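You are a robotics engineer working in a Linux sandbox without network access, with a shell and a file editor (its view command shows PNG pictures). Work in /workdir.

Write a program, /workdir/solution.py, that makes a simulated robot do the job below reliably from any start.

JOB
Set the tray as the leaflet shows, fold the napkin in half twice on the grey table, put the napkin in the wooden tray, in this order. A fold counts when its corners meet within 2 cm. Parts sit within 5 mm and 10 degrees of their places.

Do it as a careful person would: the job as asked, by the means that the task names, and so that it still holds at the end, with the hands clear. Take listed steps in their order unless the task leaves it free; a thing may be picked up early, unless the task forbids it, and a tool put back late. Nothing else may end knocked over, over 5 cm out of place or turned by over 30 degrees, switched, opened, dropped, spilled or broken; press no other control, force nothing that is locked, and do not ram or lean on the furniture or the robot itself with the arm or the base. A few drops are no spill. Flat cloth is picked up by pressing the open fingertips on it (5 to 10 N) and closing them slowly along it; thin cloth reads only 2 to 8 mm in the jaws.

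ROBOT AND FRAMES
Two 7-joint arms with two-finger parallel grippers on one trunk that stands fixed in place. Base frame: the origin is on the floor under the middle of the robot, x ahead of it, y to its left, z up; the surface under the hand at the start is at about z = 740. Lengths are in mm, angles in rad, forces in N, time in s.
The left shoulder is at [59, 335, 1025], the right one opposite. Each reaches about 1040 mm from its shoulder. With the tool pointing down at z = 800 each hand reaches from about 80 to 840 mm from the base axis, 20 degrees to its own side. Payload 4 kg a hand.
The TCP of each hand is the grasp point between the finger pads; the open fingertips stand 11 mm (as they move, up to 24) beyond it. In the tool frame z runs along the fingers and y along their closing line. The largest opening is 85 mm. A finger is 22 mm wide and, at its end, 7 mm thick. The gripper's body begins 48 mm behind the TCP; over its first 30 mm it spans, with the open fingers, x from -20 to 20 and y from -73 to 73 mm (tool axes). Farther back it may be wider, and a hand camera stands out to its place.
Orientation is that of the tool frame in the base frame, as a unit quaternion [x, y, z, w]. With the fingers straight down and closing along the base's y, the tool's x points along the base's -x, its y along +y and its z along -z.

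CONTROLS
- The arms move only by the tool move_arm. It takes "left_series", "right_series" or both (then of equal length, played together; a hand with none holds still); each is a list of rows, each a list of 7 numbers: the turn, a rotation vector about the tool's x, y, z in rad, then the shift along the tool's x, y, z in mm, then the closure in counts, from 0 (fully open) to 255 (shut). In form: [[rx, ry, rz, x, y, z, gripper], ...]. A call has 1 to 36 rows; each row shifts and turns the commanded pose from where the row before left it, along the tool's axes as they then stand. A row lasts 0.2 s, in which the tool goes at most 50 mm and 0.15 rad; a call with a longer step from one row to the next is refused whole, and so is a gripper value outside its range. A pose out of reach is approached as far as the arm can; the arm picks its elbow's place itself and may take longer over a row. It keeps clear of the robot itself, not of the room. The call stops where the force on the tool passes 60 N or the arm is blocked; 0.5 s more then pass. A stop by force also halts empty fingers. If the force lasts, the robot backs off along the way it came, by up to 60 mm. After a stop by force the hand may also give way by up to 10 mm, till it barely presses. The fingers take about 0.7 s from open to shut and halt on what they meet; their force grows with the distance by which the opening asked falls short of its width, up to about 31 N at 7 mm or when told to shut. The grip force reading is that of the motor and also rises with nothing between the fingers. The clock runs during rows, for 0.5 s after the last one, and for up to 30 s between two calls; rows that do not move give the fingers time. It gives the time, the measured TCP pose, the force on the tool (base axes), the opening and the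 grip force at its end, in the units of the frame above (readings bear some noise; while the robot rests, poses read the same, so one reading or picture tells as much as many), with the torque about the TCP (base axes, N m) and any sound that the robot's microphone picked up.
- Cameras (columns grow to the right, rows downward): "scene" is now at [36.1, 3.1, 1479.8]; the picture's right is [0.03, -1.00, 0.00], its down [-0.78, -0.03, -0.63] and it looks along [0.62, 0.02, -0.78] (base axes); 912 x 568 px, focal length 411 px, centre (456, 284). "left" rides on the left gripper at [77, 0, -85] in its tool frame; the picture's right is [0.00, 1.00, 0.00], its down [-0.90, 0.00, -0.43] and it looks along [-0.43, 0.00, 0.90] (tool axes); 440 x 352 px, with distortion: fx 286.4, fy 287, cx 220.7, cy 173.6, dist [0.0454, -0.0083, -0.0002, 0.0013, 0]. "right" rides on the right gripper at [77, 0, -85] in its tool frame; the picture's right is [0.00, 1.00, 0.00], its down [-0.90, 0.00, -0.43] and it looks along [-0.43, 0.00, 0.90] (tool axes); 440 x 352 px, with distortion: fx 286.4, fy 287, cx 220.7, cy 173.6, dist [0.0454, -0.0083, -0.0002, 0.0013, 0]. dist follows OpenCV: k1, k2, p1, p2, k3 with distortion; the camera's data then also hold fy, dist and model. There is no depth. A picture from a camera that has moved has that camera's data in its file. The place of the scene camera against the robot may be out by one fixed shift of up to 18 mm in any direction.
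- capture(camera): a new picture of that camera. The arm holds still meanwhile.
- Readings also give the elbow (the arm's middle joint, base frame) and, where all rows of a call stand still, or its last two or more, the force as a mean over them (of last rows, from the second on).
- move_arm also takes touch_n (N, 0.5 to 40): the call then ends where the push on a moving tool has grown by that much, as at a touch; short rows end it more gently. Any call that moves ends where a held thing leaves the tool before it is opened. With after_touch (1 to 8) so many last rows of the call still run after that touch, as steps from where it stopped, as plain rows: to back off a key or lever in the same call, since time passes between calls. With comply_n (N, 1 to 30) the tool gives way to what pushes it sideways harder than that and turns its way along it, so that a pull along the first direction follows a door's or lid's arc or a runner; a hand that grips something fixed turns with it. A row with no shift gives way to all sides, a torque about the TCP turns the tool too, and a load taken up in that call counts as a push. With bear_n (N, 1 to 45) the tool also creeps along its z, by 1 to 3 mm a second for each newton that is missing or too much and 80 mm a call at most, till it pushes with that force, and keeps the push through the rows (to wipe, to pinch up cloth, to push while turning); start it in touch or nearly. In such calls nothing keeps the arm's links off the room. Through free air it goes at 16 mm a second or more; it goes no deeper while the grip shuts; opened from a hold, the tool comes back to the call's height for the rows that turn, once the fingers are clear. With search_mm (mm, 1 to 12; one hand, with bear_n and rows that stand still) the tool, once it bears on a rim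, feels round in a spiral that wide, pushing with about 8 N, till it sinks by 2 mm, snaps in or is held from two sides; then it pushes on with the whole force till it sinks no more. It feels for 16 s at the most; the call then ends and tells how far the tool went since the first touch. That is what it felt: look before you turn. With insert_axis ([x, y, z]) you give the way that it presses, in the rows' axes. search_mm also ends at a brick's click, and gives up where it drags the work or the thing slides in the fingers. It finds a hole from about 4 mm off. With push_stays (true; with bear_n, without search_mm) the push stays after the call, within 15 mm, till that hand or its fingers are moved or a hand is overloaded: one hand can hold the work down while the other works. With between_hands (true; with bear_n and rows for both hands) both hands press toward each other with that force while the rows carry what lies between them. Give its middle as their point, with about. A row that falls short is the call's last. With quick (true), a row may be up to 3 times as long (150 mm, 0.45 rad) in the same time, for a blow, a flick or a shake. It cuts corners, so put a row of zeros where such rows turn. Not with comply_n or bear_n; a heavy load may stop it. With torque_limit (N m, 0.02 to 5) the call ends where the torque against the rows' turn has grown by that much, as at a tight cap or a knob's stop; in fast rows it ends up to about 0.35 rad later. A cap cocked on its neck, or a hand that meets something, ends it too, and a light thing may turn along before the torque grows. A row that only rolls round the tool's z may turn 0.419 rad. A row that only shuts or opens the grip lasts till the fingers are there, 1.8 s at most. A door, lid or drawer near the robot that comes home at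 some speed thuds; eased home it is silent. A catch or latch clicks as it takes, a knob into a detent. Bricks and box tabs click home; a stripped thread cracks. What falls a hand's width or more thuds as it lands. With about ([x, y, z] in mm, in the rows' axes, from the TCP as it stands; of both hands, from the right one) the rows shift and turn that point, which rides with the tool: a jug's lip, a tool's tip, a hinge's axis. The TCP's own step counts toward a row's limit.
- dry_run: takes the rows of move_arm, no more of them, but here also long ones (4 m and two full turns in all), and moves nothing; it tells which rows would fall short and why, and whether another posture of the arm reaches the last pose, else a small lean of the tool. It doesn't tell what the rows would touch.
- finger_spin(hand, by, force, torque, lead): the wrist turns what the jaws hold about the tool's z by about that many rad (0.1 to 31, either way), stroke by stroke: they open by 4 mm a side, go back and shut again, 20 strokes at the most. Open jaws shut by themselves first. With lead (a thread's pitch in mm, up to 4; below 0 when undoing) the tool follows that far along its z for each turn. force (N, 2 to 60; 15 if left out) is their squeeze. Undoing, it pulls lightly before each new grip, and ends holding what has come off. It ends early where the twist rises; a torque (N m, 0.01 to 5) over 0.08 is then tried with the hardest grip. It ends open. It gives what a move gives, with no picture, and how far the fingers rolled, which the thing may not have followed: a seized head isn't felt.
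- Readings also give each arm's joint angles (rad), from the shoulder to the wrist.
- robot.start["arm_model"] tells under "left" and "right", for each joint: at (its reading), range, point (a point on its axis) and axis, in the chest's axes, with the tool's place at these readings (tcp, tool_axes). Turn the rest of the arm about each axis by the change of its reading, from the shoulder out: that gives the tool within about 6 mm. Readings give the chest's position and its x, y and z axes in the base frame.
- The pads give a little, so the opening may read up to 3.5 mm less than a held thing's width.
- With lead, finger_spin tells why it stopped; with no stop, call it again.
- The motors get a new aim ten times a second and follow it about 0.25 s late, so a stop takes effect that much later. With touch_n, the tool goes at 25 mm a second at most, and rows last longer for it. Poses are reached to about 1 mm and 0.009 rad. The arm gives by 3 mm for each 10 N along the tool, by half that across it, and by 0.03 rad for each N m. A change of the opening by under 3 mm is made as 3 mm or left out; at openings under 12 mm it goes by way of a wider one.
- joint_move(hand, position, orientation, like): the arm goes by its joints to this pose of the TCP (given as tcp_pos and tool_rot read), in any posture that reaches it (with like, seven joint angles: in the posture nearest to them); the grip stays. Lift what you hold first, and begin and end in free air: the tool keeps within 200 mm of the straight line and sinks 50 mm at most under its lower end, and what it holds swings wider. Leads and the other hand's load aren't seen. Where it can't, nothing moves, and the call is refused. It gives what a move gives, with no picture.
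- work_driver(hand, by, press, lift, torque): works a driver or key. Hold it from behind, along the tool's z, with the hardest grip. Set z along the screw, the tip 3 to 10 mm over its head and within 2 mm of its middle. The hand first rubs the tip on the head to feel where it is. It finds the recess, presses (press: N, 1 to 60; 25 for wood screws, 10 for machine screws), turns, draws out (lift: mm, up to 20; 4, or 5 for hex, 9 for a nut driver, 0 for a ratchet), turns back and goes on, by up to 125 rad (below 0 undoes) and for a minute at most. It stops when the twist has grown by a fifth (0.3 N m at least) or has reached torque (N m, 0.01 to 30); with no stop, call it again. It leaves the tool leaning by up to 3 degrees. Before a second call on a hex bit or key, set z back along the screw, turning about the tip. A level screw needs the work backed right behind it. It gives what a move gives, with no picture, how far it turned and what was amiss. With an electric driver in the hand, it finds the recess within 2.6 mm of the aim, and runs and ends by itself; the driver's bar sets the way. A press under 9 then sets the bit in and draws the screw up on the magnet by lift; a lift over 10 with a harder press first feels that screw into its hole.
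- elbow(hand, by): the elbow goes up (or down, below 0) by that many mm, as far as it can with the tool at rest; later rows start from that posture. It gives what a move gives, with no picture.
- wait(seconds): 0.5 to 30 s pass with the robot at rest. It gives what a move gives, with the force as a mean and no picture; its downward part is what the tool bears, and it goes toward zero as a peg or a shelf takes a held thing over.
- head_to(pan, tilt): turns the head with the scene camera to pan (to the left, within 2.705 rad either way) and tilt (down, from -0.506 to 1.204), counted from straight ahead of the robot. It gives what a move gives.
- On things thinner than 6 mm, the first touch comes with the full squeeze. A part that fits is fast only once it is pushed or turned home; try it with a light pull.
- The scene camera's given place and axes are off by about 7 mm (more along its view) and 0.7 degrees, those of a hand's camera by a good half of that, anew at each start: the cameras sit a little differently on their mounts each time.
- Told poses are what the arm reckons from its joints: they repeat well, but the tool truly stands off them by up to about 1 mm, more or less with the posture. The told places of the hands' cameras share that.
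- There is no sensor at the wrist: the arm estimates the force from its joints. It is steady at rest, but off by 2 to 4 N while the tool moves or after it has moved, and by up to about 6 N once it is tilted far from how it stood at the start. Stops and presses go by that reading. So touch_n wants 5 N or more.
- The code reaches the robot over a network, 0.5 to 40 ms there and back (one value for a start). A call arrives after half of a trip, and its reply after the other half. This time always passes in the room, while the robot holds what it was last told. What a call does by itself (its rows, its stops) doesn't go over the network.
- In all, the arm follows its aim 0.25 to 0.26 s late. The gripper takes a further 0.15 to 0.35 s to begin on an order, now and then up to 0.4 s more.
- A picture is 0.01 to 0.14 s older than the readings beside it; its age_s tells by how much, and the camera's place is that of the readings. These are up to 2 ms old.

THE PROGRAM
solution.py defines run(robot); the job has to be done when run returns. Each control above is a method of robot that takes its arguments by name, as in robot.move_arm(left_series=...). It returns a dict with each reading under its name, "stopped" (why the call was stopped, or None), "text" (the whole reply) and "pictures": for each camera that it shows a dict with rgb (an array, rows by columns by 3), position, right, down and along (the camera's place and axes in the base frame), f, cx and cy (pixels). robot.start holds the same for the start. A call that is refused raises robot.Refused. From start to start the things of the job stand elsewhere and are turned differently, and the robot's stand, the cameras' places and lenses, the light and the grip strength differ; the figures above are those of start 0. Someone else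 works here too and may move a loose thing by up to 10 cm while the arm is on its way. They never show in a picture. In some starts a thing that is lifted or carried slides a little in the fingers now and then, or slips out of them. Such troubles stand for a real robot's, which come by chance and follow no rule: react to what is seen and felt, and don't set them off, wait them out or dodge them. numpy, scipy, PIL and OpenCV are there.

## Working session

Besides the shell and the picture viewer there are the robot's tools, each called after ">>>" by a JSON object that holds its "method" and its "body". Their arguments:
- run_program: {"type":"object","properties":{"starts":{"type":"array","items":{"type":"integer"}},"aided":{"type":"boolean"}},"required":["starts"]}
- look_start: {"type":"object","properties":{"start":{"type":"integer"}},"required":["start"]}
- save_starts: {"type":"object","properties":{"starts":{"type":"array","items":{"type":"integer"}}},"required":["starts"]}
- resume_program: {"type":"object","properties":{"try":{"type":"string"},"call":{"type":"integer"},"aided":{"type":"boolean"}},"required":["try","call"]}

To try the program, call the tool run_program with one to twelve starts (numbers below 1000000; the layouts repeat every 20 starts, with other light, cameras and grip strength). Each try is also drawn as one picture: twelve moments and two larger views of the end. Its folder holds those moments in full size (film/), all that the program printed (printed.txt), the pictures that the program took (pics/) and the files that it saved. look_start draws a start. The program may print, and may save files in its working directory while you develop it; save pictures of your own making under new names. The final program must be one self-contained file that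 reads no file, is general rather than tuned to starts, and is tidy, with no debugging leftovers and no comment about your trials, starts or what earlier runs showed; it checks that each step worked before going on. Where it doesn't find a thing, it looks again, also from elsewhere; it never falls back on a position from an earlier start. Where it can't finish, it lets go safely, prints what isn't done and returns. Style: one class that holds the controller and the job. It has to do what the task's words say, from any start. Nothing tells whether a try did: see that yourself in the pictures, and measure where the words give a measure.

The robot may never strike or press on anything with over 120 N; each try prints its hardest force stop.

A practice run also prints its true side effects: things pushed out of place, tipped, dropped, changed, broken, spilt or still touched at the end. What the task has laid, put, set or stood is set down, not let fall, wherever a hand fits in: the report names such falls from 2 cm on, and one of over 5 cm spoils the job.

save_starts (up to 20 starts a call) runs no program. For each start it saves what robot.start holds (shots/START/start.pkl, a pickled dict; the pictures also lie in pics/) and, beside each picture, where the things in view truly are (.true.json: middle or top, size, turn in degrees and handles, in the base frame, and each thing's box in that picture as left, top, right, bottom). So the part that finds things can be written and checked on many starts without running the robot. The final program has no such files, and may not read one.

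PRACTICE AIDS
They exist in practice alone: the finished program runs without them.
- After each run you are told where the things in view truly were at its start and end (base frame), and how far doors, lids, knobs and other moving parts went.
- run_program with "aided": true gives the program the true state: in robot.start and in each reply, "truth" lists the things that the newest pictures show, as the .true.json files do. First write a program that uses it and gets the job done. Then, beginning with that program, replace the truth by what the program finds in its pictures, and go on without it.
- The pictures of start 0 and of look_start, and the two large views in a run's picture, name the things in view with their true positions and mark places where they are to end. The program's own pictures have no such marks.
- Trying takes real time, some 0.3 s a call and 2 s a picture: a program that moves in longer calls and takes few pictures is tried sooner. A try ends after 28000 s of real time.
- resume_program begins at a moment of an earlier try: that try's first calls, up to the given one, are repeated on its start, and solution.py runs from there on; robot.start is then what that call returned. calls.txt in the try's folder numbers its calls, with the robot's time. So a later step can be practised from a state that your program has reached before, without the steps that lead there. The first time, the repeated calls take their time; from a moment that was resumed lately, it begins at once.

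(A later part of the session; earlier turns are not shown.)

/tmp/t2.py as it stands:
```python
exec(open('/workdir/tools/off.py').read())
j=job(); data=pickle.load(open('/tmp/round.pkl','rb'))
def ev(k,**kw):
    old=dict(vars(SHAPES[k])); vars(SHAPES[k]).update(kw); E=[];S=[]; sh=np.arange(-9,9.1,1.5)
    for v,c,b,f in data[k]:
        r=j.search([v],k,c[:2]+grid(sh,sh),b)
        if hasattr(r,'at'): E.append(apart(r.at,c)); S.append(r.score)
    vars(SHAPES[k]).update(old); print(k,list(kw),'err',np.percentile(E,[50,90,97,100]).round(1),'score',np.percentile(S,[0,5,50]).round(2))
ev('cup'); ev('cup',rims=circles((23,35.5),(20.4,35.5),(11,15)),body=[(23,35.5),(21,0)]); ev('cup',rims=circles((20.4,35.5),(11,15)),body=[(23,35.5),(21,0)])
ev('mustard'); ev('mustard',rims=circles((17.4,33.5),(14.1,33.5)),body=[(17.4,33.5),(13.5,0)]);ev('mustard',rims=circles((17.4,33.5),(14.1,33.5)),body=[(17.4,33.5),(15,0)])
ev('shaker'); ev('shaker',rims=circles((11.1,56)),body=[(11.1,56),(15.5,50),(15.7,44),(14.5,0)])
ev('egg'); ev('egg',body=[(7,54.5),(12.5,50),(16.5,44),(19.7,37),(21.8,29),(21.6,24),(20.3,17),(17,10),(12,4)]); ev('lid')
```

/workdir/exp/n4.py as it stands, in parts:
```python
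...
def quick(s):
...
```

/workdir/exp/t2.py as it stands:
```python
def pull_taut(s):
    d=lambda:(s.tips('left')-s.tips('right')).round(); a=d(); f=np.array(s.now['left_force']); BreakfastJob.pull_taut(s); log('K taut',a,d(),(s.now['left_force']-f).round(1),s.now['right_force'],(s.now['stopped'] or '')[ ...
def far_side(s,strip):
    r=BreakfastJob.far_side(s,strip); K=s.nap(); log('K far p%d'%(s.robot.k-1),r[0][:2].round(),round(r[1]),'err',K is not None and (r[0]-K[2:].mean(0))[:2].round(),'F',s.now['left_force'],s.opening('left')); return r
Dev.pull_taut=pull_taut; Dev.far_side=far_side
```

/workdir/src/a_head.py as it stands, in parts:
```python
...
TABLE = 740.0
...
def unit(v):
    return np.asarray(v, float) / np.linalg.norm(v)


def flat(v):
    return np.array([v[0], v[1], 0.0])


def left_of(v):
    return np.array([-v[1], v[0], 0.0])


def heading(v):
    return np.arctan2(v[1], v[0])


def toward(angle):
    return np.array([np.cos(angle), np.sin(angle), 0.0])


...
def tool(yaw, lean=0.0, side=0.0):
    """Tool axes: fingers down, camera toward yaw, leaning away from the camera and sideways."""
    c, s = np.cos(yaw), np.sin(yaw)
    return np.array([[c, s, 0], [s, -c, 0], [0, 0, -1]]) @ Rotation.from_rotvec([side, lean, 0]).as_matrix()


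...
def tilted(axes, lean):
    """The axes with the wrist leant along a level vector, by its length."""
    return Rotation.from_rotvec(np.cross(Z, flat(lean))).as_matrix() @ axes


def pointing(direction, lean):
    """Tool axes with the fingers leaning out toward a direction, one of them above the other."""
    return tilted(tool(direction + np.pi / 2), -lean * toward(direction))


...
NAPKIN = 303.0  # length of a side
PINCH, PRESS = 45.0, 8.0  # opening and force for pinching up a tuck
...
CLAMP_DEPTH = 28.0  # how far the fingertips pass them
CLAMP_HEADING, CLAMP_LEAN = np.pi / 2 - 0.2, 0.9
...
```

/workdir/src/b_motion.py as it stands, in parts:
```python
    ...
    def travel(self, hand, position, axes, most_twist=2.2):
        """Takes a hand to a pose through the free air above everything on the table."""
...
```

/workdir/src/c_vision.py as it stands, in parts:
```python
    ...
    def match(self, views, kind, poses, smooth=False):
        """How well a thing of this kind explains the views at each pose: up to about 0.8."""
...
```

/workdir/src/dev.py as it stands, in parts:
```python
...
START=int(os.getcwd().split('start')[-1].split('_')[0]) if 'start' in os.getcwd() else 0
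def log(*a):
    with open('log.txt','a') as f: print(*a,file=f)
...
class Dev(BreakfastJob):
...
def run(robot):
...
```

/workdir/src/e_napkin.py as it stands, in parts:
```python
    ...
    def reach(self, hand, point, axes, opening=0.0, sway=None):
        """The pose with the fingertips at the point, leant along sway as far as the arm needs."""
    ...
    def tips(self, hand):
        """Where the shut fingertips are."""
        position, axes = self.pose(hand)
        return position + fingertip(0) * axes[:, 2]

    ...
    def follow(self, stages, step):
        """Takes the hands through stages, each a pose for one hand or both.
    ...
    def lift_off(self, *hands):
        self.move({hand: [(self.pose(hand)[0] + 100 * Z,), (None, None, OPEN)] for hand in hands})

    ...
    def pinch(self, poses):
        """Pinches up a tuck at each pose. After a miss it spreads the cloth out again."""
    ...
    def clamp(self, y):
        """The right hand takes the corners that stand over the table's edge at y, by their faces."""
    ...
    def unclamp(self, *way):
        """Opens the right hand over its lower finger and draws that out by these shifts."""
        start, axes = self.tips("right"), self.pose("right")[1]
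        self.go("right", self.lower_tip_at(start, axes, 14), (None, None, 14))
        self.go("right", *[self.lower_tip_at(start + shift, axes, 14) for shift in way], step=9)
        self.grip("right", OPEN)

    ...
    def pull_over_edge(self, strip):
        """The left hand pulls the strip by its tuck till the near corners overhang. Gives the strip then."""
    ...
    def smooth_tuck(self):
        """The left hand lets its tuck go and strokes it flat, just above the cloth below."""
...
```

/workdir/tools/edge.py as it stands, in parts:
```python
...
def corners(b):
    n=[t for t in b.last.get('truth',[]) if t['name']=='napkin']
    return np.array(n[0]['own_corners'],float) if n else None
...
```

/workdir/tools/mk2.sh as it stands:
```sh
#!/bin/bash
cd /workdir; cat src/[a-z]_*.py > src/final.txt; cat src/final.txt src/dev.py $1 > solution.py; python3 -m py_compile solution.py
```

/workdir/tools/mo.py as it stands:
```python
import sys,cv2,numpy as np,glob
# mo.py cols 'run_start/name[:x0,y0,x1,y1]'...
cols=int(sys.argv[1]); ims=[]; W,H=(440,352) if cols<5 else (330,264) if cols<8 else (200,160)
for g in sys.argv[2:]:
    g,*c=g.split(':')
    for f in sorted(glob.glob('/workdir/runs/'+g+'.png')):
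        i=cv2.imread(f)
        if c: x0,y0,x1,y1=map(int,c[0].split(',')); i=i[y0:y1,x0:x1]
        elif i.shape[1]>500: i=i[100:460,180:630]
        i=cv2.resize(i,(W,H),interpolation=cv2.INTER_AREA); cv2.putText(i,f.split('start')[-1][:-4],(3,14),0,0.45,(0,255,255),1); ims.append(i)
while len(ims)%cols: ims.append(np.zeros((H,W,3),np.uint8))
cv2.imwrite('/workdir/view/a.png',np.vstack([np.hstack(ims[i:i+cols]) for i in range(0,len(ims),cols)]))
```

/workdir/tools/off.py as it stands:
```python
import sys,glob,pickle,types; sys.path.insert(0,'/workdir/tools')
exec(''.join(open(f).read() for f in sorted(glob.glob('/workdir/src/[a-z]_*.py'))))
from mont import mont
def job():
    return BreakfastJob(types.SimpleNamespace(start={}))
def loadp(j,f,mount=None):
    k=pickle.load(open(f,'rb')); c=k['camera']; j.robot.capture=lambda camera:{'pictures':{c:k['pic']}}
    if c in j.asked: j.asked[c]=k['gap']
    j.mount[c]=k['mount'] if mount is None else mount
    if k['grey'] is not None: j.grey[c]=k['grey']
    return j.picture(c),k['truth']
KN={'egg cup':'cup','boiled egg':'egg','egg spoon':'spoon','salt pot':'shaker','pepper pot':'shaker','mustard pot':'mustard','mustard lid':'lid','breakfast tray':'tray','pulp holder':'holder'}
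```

```bash
cd /workdir; python3 tools/cz.py 082; grep -h "K taut" runs/082_*/log.txt; for r in runs/082_*; do echo ${r: -3} $(grep -h "K far" $r/log.txt | cut -c7-) $(grep -h "CRASH\|stopped\|SHORT" $r/log.txt | grep -v touch | cut -c1-80) $(cat $r/printed.txt); done
```

```text
082 224 M10 a  5,  4 c  9 | M 9 a  5,  5 c 10 | M 8 a  3, -3 c 20
082 226 M 6 a  1,  1 c  9 | M 6 a  1,  2 c 12 | M 7 a -1, -4 c 16
082 229 M 9 a  1, -2 c -3 | M10 a -6, -3 c  0 | M24 a-19, -6 c -2
082 230 M 8 a  2,  3 c  2 | M 8 a -1,  4 c  5 | M 6 a -2,  1 c  9
082 253 M15 a  8, -2 c  2 | M 9 a  3, -2 c  3 | M24 a-14, -9 c  7
082 256 M14 a  4,  6 c -2 | M14 a  2, 10 c  2 | M10 a -1,  7 c  4
082 260 M10 a  2,  5 c  2 | M 8 a  0,  5 c  6 | M 4 a  0,  1 c 12
082 265 M11 a -2,  0 c -2 | M17 a-10,  0 c -4 | M22 a-18, -3 c -4
082 266 M15 a  6,  9 c -2 | M16 a  4, 10 c -2 | M30 a  8,  5 c  4
082 270 M13 a  3, -7 c  4 | M10 a -3, -5 c  6 | M15 a -5,-11 c 14
082 276 M11 a  7,  7 c  2 | M12 a  3,  9 c  5 | M 6 a  0,  3 c 10
082 506 M15 a  9,  7 c  0 | M13 a  4,  7 c  4 | M 6 a  0,  3 c 10
mean [11.6  3.7  2.7  1.8 11.   0.1  3.4  4.  13.5 -4.1 -1.3  8.3] 
sd [2.9 3.2 4.6 3.9 3.3 4.3 5.  4.4 8.8 8.1 5.3 6.7]
[10.81  0.92 -1.02] 3.1
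K taut [26. 97.  3.] [ 26. 102.   3.] [-1.  -2.1 -1. ] [1.0, 2.3, 1.6] stopped in row 7 (left hand): the force  4.4 2.1
K taut [27. 97.  0.] [ 26. 102.  -2.] [-0.2 -0.6  1.1] [0.1, 2.7, 1.0] stopped in row 8 (left hand): the force  4.3 2.0
K taut [ 22. 100.   3.] [ 20. 105.   1.] [ 0.7 -1.6 -0.3] [0.5, 3.1, 0.8] stopped in row 10 (left hand): the force 4.8 2.0
K taut [24. 98.  3.] [ 24. 102.   1.] [ 0.  -2.1 -0.9] [0.3, 2.9, -1.2] stopped in row 8 (left hand): the force  3.2 1.9
K taut [ 24. 100.   3.] [ 24. 105.   2.] [-0.1 -2.1  0.9] [-1.4, -0.2, -0.3] stopped in row 9 (left hand): the force  4.8 2.0
K taut [28. 89.  2.] [29. 97.  3.] [ 1.3 -3.6  2. ] [0.0, -0.7, 2.0] stopped in row 8 (left hand): the force  3.2 2.0
K taut [ 18. 100.   3.] [ 19. 104.   2.] [-0.5 -0.9  1.4] [0.8, 0.7, -0.1] stopped in row 10 (left hand): the force 8.1 2.1
K taut [26. 99.  3.] [ 25. 103.   1.] [ 0.1 -2.  -0.4] [-0.7, 1.5, 1.4] stopped in row 7 (left hand): the force  2.9 1.9
K taut [29. 99.  1.] [ 29. 102.  -1.] [-0.7 -3.3  0.5] [1.1, 4.5, -0.8] stopped in row 6 (left hand): the force  2.7 2.1
K taut [26. 99.  3.] [ 24. 104.   1.] [-0.5 -1.8 -0.9] [0.5, 1.3, 0.5] stopped in row 8 (left hand): the force  3.2 2.0
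K taut [26. 97.  5.] [ 26. 103.   3.] [-0.4 -2.9 -1. ] [-0.2, -1.6, -1.9] stopped in row 7 (left hand): the force  3.7 1.9
K taut [ 31. 100.   2.] [ 31. 106.   1.] [ 0.  -1.2 -0.4] [0.2, 2.6, 1.0] stopped in row 8 (left hand): the force  4.1 1.9
224 p12 [529. 162.] 5 err [ 2. -2.] F [-0.4, -5.5, -2.1] 4.4 p13 [518. 159.] 32 err [ 6. -2.] F [0.2, -3.5, -0.2] 4.4 [67] stopped: row 7 (left hand): the force on the tool changed by as much [234 K taut [26. 97. 3.] [ 26. 102. 3.] [-1. -2.1 -1. ] [1.0, 2.3, 1.6] stopped i
226 p12 [528. 210.] 11 err [ 2. -2.] F [1.2, -2.0, -0.3] 4.8 p13 [523. 203.] 34 err [ 5. -2.] F [1.0, 0.1, 0.7] 4.8 [72] stopped: row 8 (left hand): the force on the tool changed by as much [234 K taut [27. 97. 0.] [ 26. 102. -2.] [-0.2 -0.6 1.1] [0.1, 2.7, 1.0] stopped i
229 p12 [676. 150.] 4 err [ 2. -1.] F [1.9, -5.4, -1.9] 4.8 p13 [676. 148.] 9 err [ 2. -1.] F [2.7, -5.6, -0.1] 4.8 [73] stopped: row 10 (left hand): the force on the tool changed by as muc [385 K taut [ 22. 100. 3.] [ 20. 105. 1.] [ 0.7 -1.6 -0.3] [0.5, 3.1, 0.8] stoppe
230 p12 [527. 159.] 12 err [ 4. -2.] F [0.0, -9.6, -0.8] 3.2 p13 [526. 153.] 28 err [ 6. -2.] F [0.3, -11.0, 0.4] 3.2 [73] stopped: row 8 (left hand): the force on the tool changed by as much [233 K taut [24. 98. 3.] [ 24. 102. 1.] [ 0. -2.1 -0.9] [0.3, 2.9, -1.2] stopped
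253 p11 [629. 153.] 1 err [ 1. -0.] F [-0.6, -6.3, -0.5] 5.2 p12 [629. 152.] 8 err [ 2. -0.] F [1.1, -5.1, 0.8] 5.2 [63] stopped: row 9 (left hand): the force on the tool changed by as much [334 K taut [ 24. 100. 3.] [ 24. 105. 2.] [-0.1 -2.1 0.9] [-1.4, -0.2, -0.3] sto
256 p12 [676. 210.] 12 err [ 4. -1.] F [-0.8, -4.3, -1.0] 3.2 p13 [679. 207.] 21 err [ 6. -1.] F [-1.0, -3.0, -0.1] 3.5 [78] stopped: row 8 (left hand): the force on the tool changed by as much [383 K taut [28. 89. 2.] [29. 97. 3.] [ 1.3 -3.6 2. ] [0.0, -0.7, 2.0] stopped in
260 p12 [676. 150.] 8 err [ 3. -1.] F [-0.8, -9.3, -1.0] 8.4 p13 [674. 146.] 23 err [ 5. -2.] F [-0.6, -9.8, 1.0] 8.4 [73] stopped: row 10 (left hand): the force on the tool changed by as muc [384 K taut [ 18. 100. 3.] [ 19. 104. 2.] [-0.5 -0.9 1.4] [0.8, 0.7, -0.1] stopp
265 p21 [629. 196.] 5 err [ 2. -0.] F [-1.8, -9.4, 0.4] 2.9 p22 [632. 193.] 9 err [ 3. -0.] F [-2.8, -10.6, -1.0] 2.9 [105] stopped: row 7 (left hand): the force on the tool changed by as much [33 K taut [26. 99. 3.] [ 25. 103. 1.] [ 0.1 -2. -0.4] [-0.7, 1.5, 1.4] stopped
266 p20 [527. 217.] 4 err [ 2. -2.] F [-1.6, -3.7, 0.4] 2.7 p21 [533. 217.] 4 err [ 2. -1.] F [-0.7, -1.4, 1.3] 2.7 [100] stopped: row 6 (left hand): the force on the tool changed by as much [23 K taut [29. 99. 1.] [ 29. 102. -1.] [-0.7 -3.3 0.5] [1.1, 4.5, -0.8] stopped
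270 p20 [529. 163.] 12 err [ 2. -3.] F [0.4, -13.2, -2.7] 3.2 p21 [528. 157.] 27 err [ 5. -3.] F [-1.9, -12.4, -2.7] 3.2 [101] stopped: row 8 (left hand): the force on the tool changed by as much [23 K taut [26. 99. 3.] [ 24. 104. 1.] [-0.5 -1.8 -0.9] [0.5, 1.3, 0.5] stopped i
276 p20 [677. 215.] 11 err [ 2. -1.] F [-2.1, -8.6, -3.1] 3.7 p21 [681. 211.] 22 err [ 3. -1.] F [-3.7, -9.7, -1.4] 3.7 [106] stopped: row 7 (left hand): the force on the tool changed by as much [38 K taut [26. 97. 5.] [ 26. 103. 3.] [-0.4 -2.9 -1. ] [-0.2, -1.6, -1.9] stoppe
506 p20 [529. 216.] 4 err [ 2. -2.] F [-1.6, -5.5, -0.8] 4.4 p21 [536. 218.] 8 err [ 2. -2.] F [-1.3, -3.8, -0.7] 4.4 [100] stopped: row 8 (left hand): the force on the tool changed by as much [23 K taut [ 31. 100. 2.] [ 31. 106. 1.] [ 0. -1.2 -0.4] [0.2, 2.6, 1.0] stoppe
```

```bash
cd /workdir && for k in 229 253 265 266 260 230; do echo == $k; grep "^N" runs/082_start$k/log.txt | tail -7 | grep -v "unclamp"; done; python3 - <<'E'
import re,subprocess
a=[]
for k in (229,253,265,266):
    L=[l for l in open('/workdir/runs/082_start%d/log.txt'%k) if re.match(r'N p\d.* M\d',l)]; n=[int(re.match(r'N p(\d+)',l)[1]) for l in L]
    a+=['082_start%d/p%03d'%(k,i) for i in (n[0],n[-2],n[-2]+1,n[-1])]
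subprocess.run(['python3','tools/mo.py','4']+a)
E
```

```text
== 229
N clamp True 2.0 [  6 -32   2 -30]
N p14 f2 [211 227] -0.02 [138 148 162 155]  M9 AB-1,2
N p15 f2 [ 43 214] 0.04 [153 156 150 150]  M10 AB3,-6
N clamp True 3.2 [  1 -46   1 -39  11 -26   7 -20]
N p17 f2 [325 -72] -0.09 [151 151 154 160]  M24 AB-20,-4
== 253
N clamp True 2.0 [  6 -31   1 -30]
N p13 f2 [212 229] -0.04 [143 148 164 154]  M15 AB-8,2
N p14 f2 [ 39 215] 0.02 [151 155 149 149]  M9 AB2,4
N clamp True 4.0 [  6 -44  -1 -44   9 -33   7 -28]
N p16 f2 [297 -50] -0.07 [151 153 156 158]  M23 AB-15,-8
== 265
N p23 f2 [229 269] -0.15 [139 149 165 153]  M11 AB2,0
N p24 f2 [ 38 259] 0.07 [150 155 150 149]  M12 AB1,-5
N p25 f2 [ 47 257] 0.01 [153 150 153 152]  M17 AB0,-10
N clamp True 4.8 [  4 -43   6 -32  11 -23   7 -16]
N p27 f2 [ 280 -170] -0.15 [150 149 151 155]  M22 AB-18,0
== 266
N clamp True 2.1 [  2 -31  -2 -27]
N p22 f2 [220 292] 0.00 [143 150 160 154]  M15 AB-6,-9
N p23 f2 [ 38 269] 0.03 [158 156 153 151]  M15 AB-10,4
N clamp True 2.7 [ 22 -15   9 -39   5 -33   2 -27]
N p25 f2 [ 326 -165] -0.02 [152 155 147 156]  M30 AB8,5
== 260
N clamp True 2.1 [  9 -31   2 -32]
N p14 f2 [210 232] -0.22 [152 149 167 153]  M9 AB-3,-5
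N p15 f2 [ 39 222] 0.01 [148 150 155 151]  M7 AB-4,0
N clamp True 3.3 [  8 -39  10 -33   7 -35   4 -29]
N p17 f2 [ 328 -321] 0.20 [155 151 149 155]  M3 AB0,0
== 230
N p14 f2 [215 242] -0.25 [151 150 167 152]  M8 AB-2,-2
N p15 f2 [ 38 219] 0.03 [147 153 156 151]  M7 AB-3,0
N p16 f2 [ 45 219] 0.01 [149 152 155 152]  M8 AB-4,-2
N clamp True 3.2 [  8 -37   8 -31   6 -33   2 -26]
N p18 f2 [ 309 -165] 0.05 [152 150 150 154]  M5 AB-2,2
```

View /workdir/view/a.png

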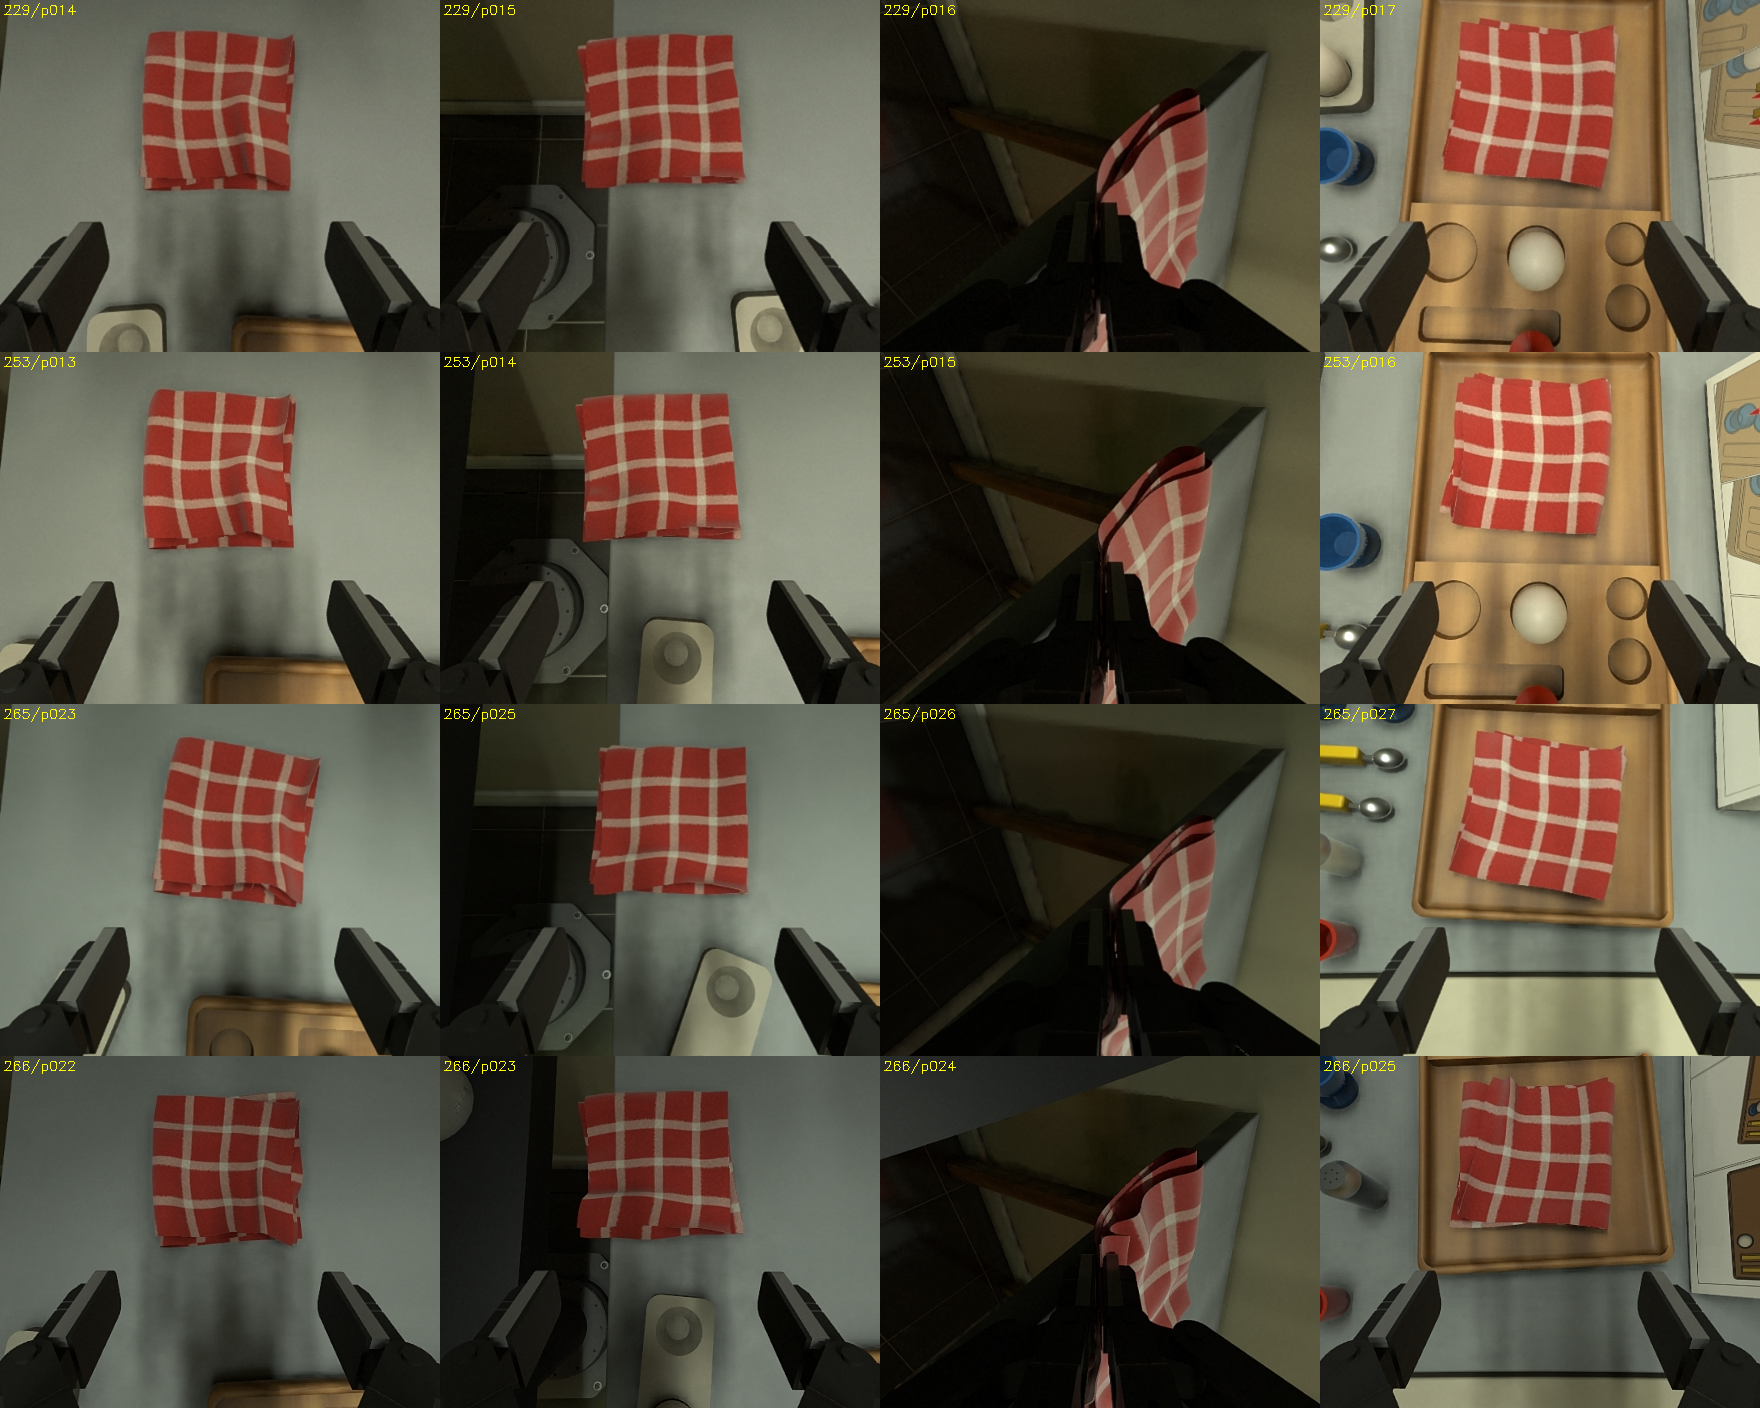

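```bash
cd /workdir && cat > exp/m1.py <<'E'
def fold_second(self, strip):
    def stage(point, turn, lead=0.0, slant=0.0):
        right = pointing(CLAMP_HEADING + PAR['swing'] * turn / np.pi - slant/150, CLAMP_LEAN) @ Rotation.from_rotvec(0.86 * turn * Z).as_matrix()
        tuck = point + (20 * np.cos(turn) + PAR['k'] * turn / np.pi + lead + 0.7*slant, span, -20 * np.sin(turn) - 5 * (turn > 3))
        return {"right": self.reach("right", point, right),
                "left": self.reach("left", tuck, tilted(tool(np.pi / 2), 0.2 * turn / np.pi * X), sway=X)}

    along = unit(strip.corners[3] - strip.corners[0])
    point = strip.corners[0] + (PINCH / 2 + 1) * along + (NAPKIN / 2 - 16) * left_of(along)
    pose = self.reach("left", point + 9 * Z, tool(heading(left_of(along))), PINCH, left_of(along))
    self.travel("left", pose[0] + 150 * Z, pose[1])
    if not self.pinch({"left": pose}):
        return
    for _ in range(2):
        strip = self.pull_over_edge(strip)
        if self.clamp(strip.corners[0, 1] + 1):
            break
    else:
        raise RuntimeError("the napkin's corners could not be taken")
    self.pull_taut()
    start, depth = flat(self.tips("right")) + TABLE * Z, CLAMP_DEPTH + 7
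    span, length = self.tips("left")[1] - start[1] + PAR['span'], strip.corners[3, 0] - start[0]
    rise = ((0.03, 40, 0.3, 0), (0.2, 100, 0.9, 0), (0.4, 125, 1.5, 0), (0.565, 115, 2.1, 12))
    self.follow([stage(start + (share * length, 0, height), turn, lead) for share, height, turn, lead in rise], 15)
    fall = ((-87, 75, 2.6), (-52, 35, 2.9))
    self.follow([stage(strip.corners[3] + (x, depth, height), turn, 12) for x, height, turn in fall], 12)
    corner, slant = self.far_side(strip)
    self.follow([stage(corner + (PAR['x'], depth, 17), np.pi, 0, slant)], 12)
    self.far_side(strip)
    self.smooth_tuck()
    out=toward(heading(self.pose('right')[1][:,2]))
    self.unclamp(4 * Z - 43 * out, 70 * Z - 55 * out)
    self.lift_off("left")
Dev.fold_second=fold_second
def main(s):
    log('PAR',*PAR.values()); quick(s); s.run()
E
cat > exp/p.py <<'E'
ORDER=[229,249,253,273,265,285,226,266,230,250,256,276]
PAR=[dict(swing=0.2,k=6,x=-24,span=0),dict(swing=0.4,k=-4,x=-26,span=-1)][ORDER.index(START)%2]
E
ls runs | grep -E '^05[08]_' | sed 's/.*start//' | tr '\n' ' '; tools/mk2.sh "exp/n4.py exp/t2.py exp/m1.py exp/p.py"
```

```text
220 221 222 223 224 225 226 227 228 229 230 231 252 253 254 255 256 257 258 259 260 261 262 263 
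```

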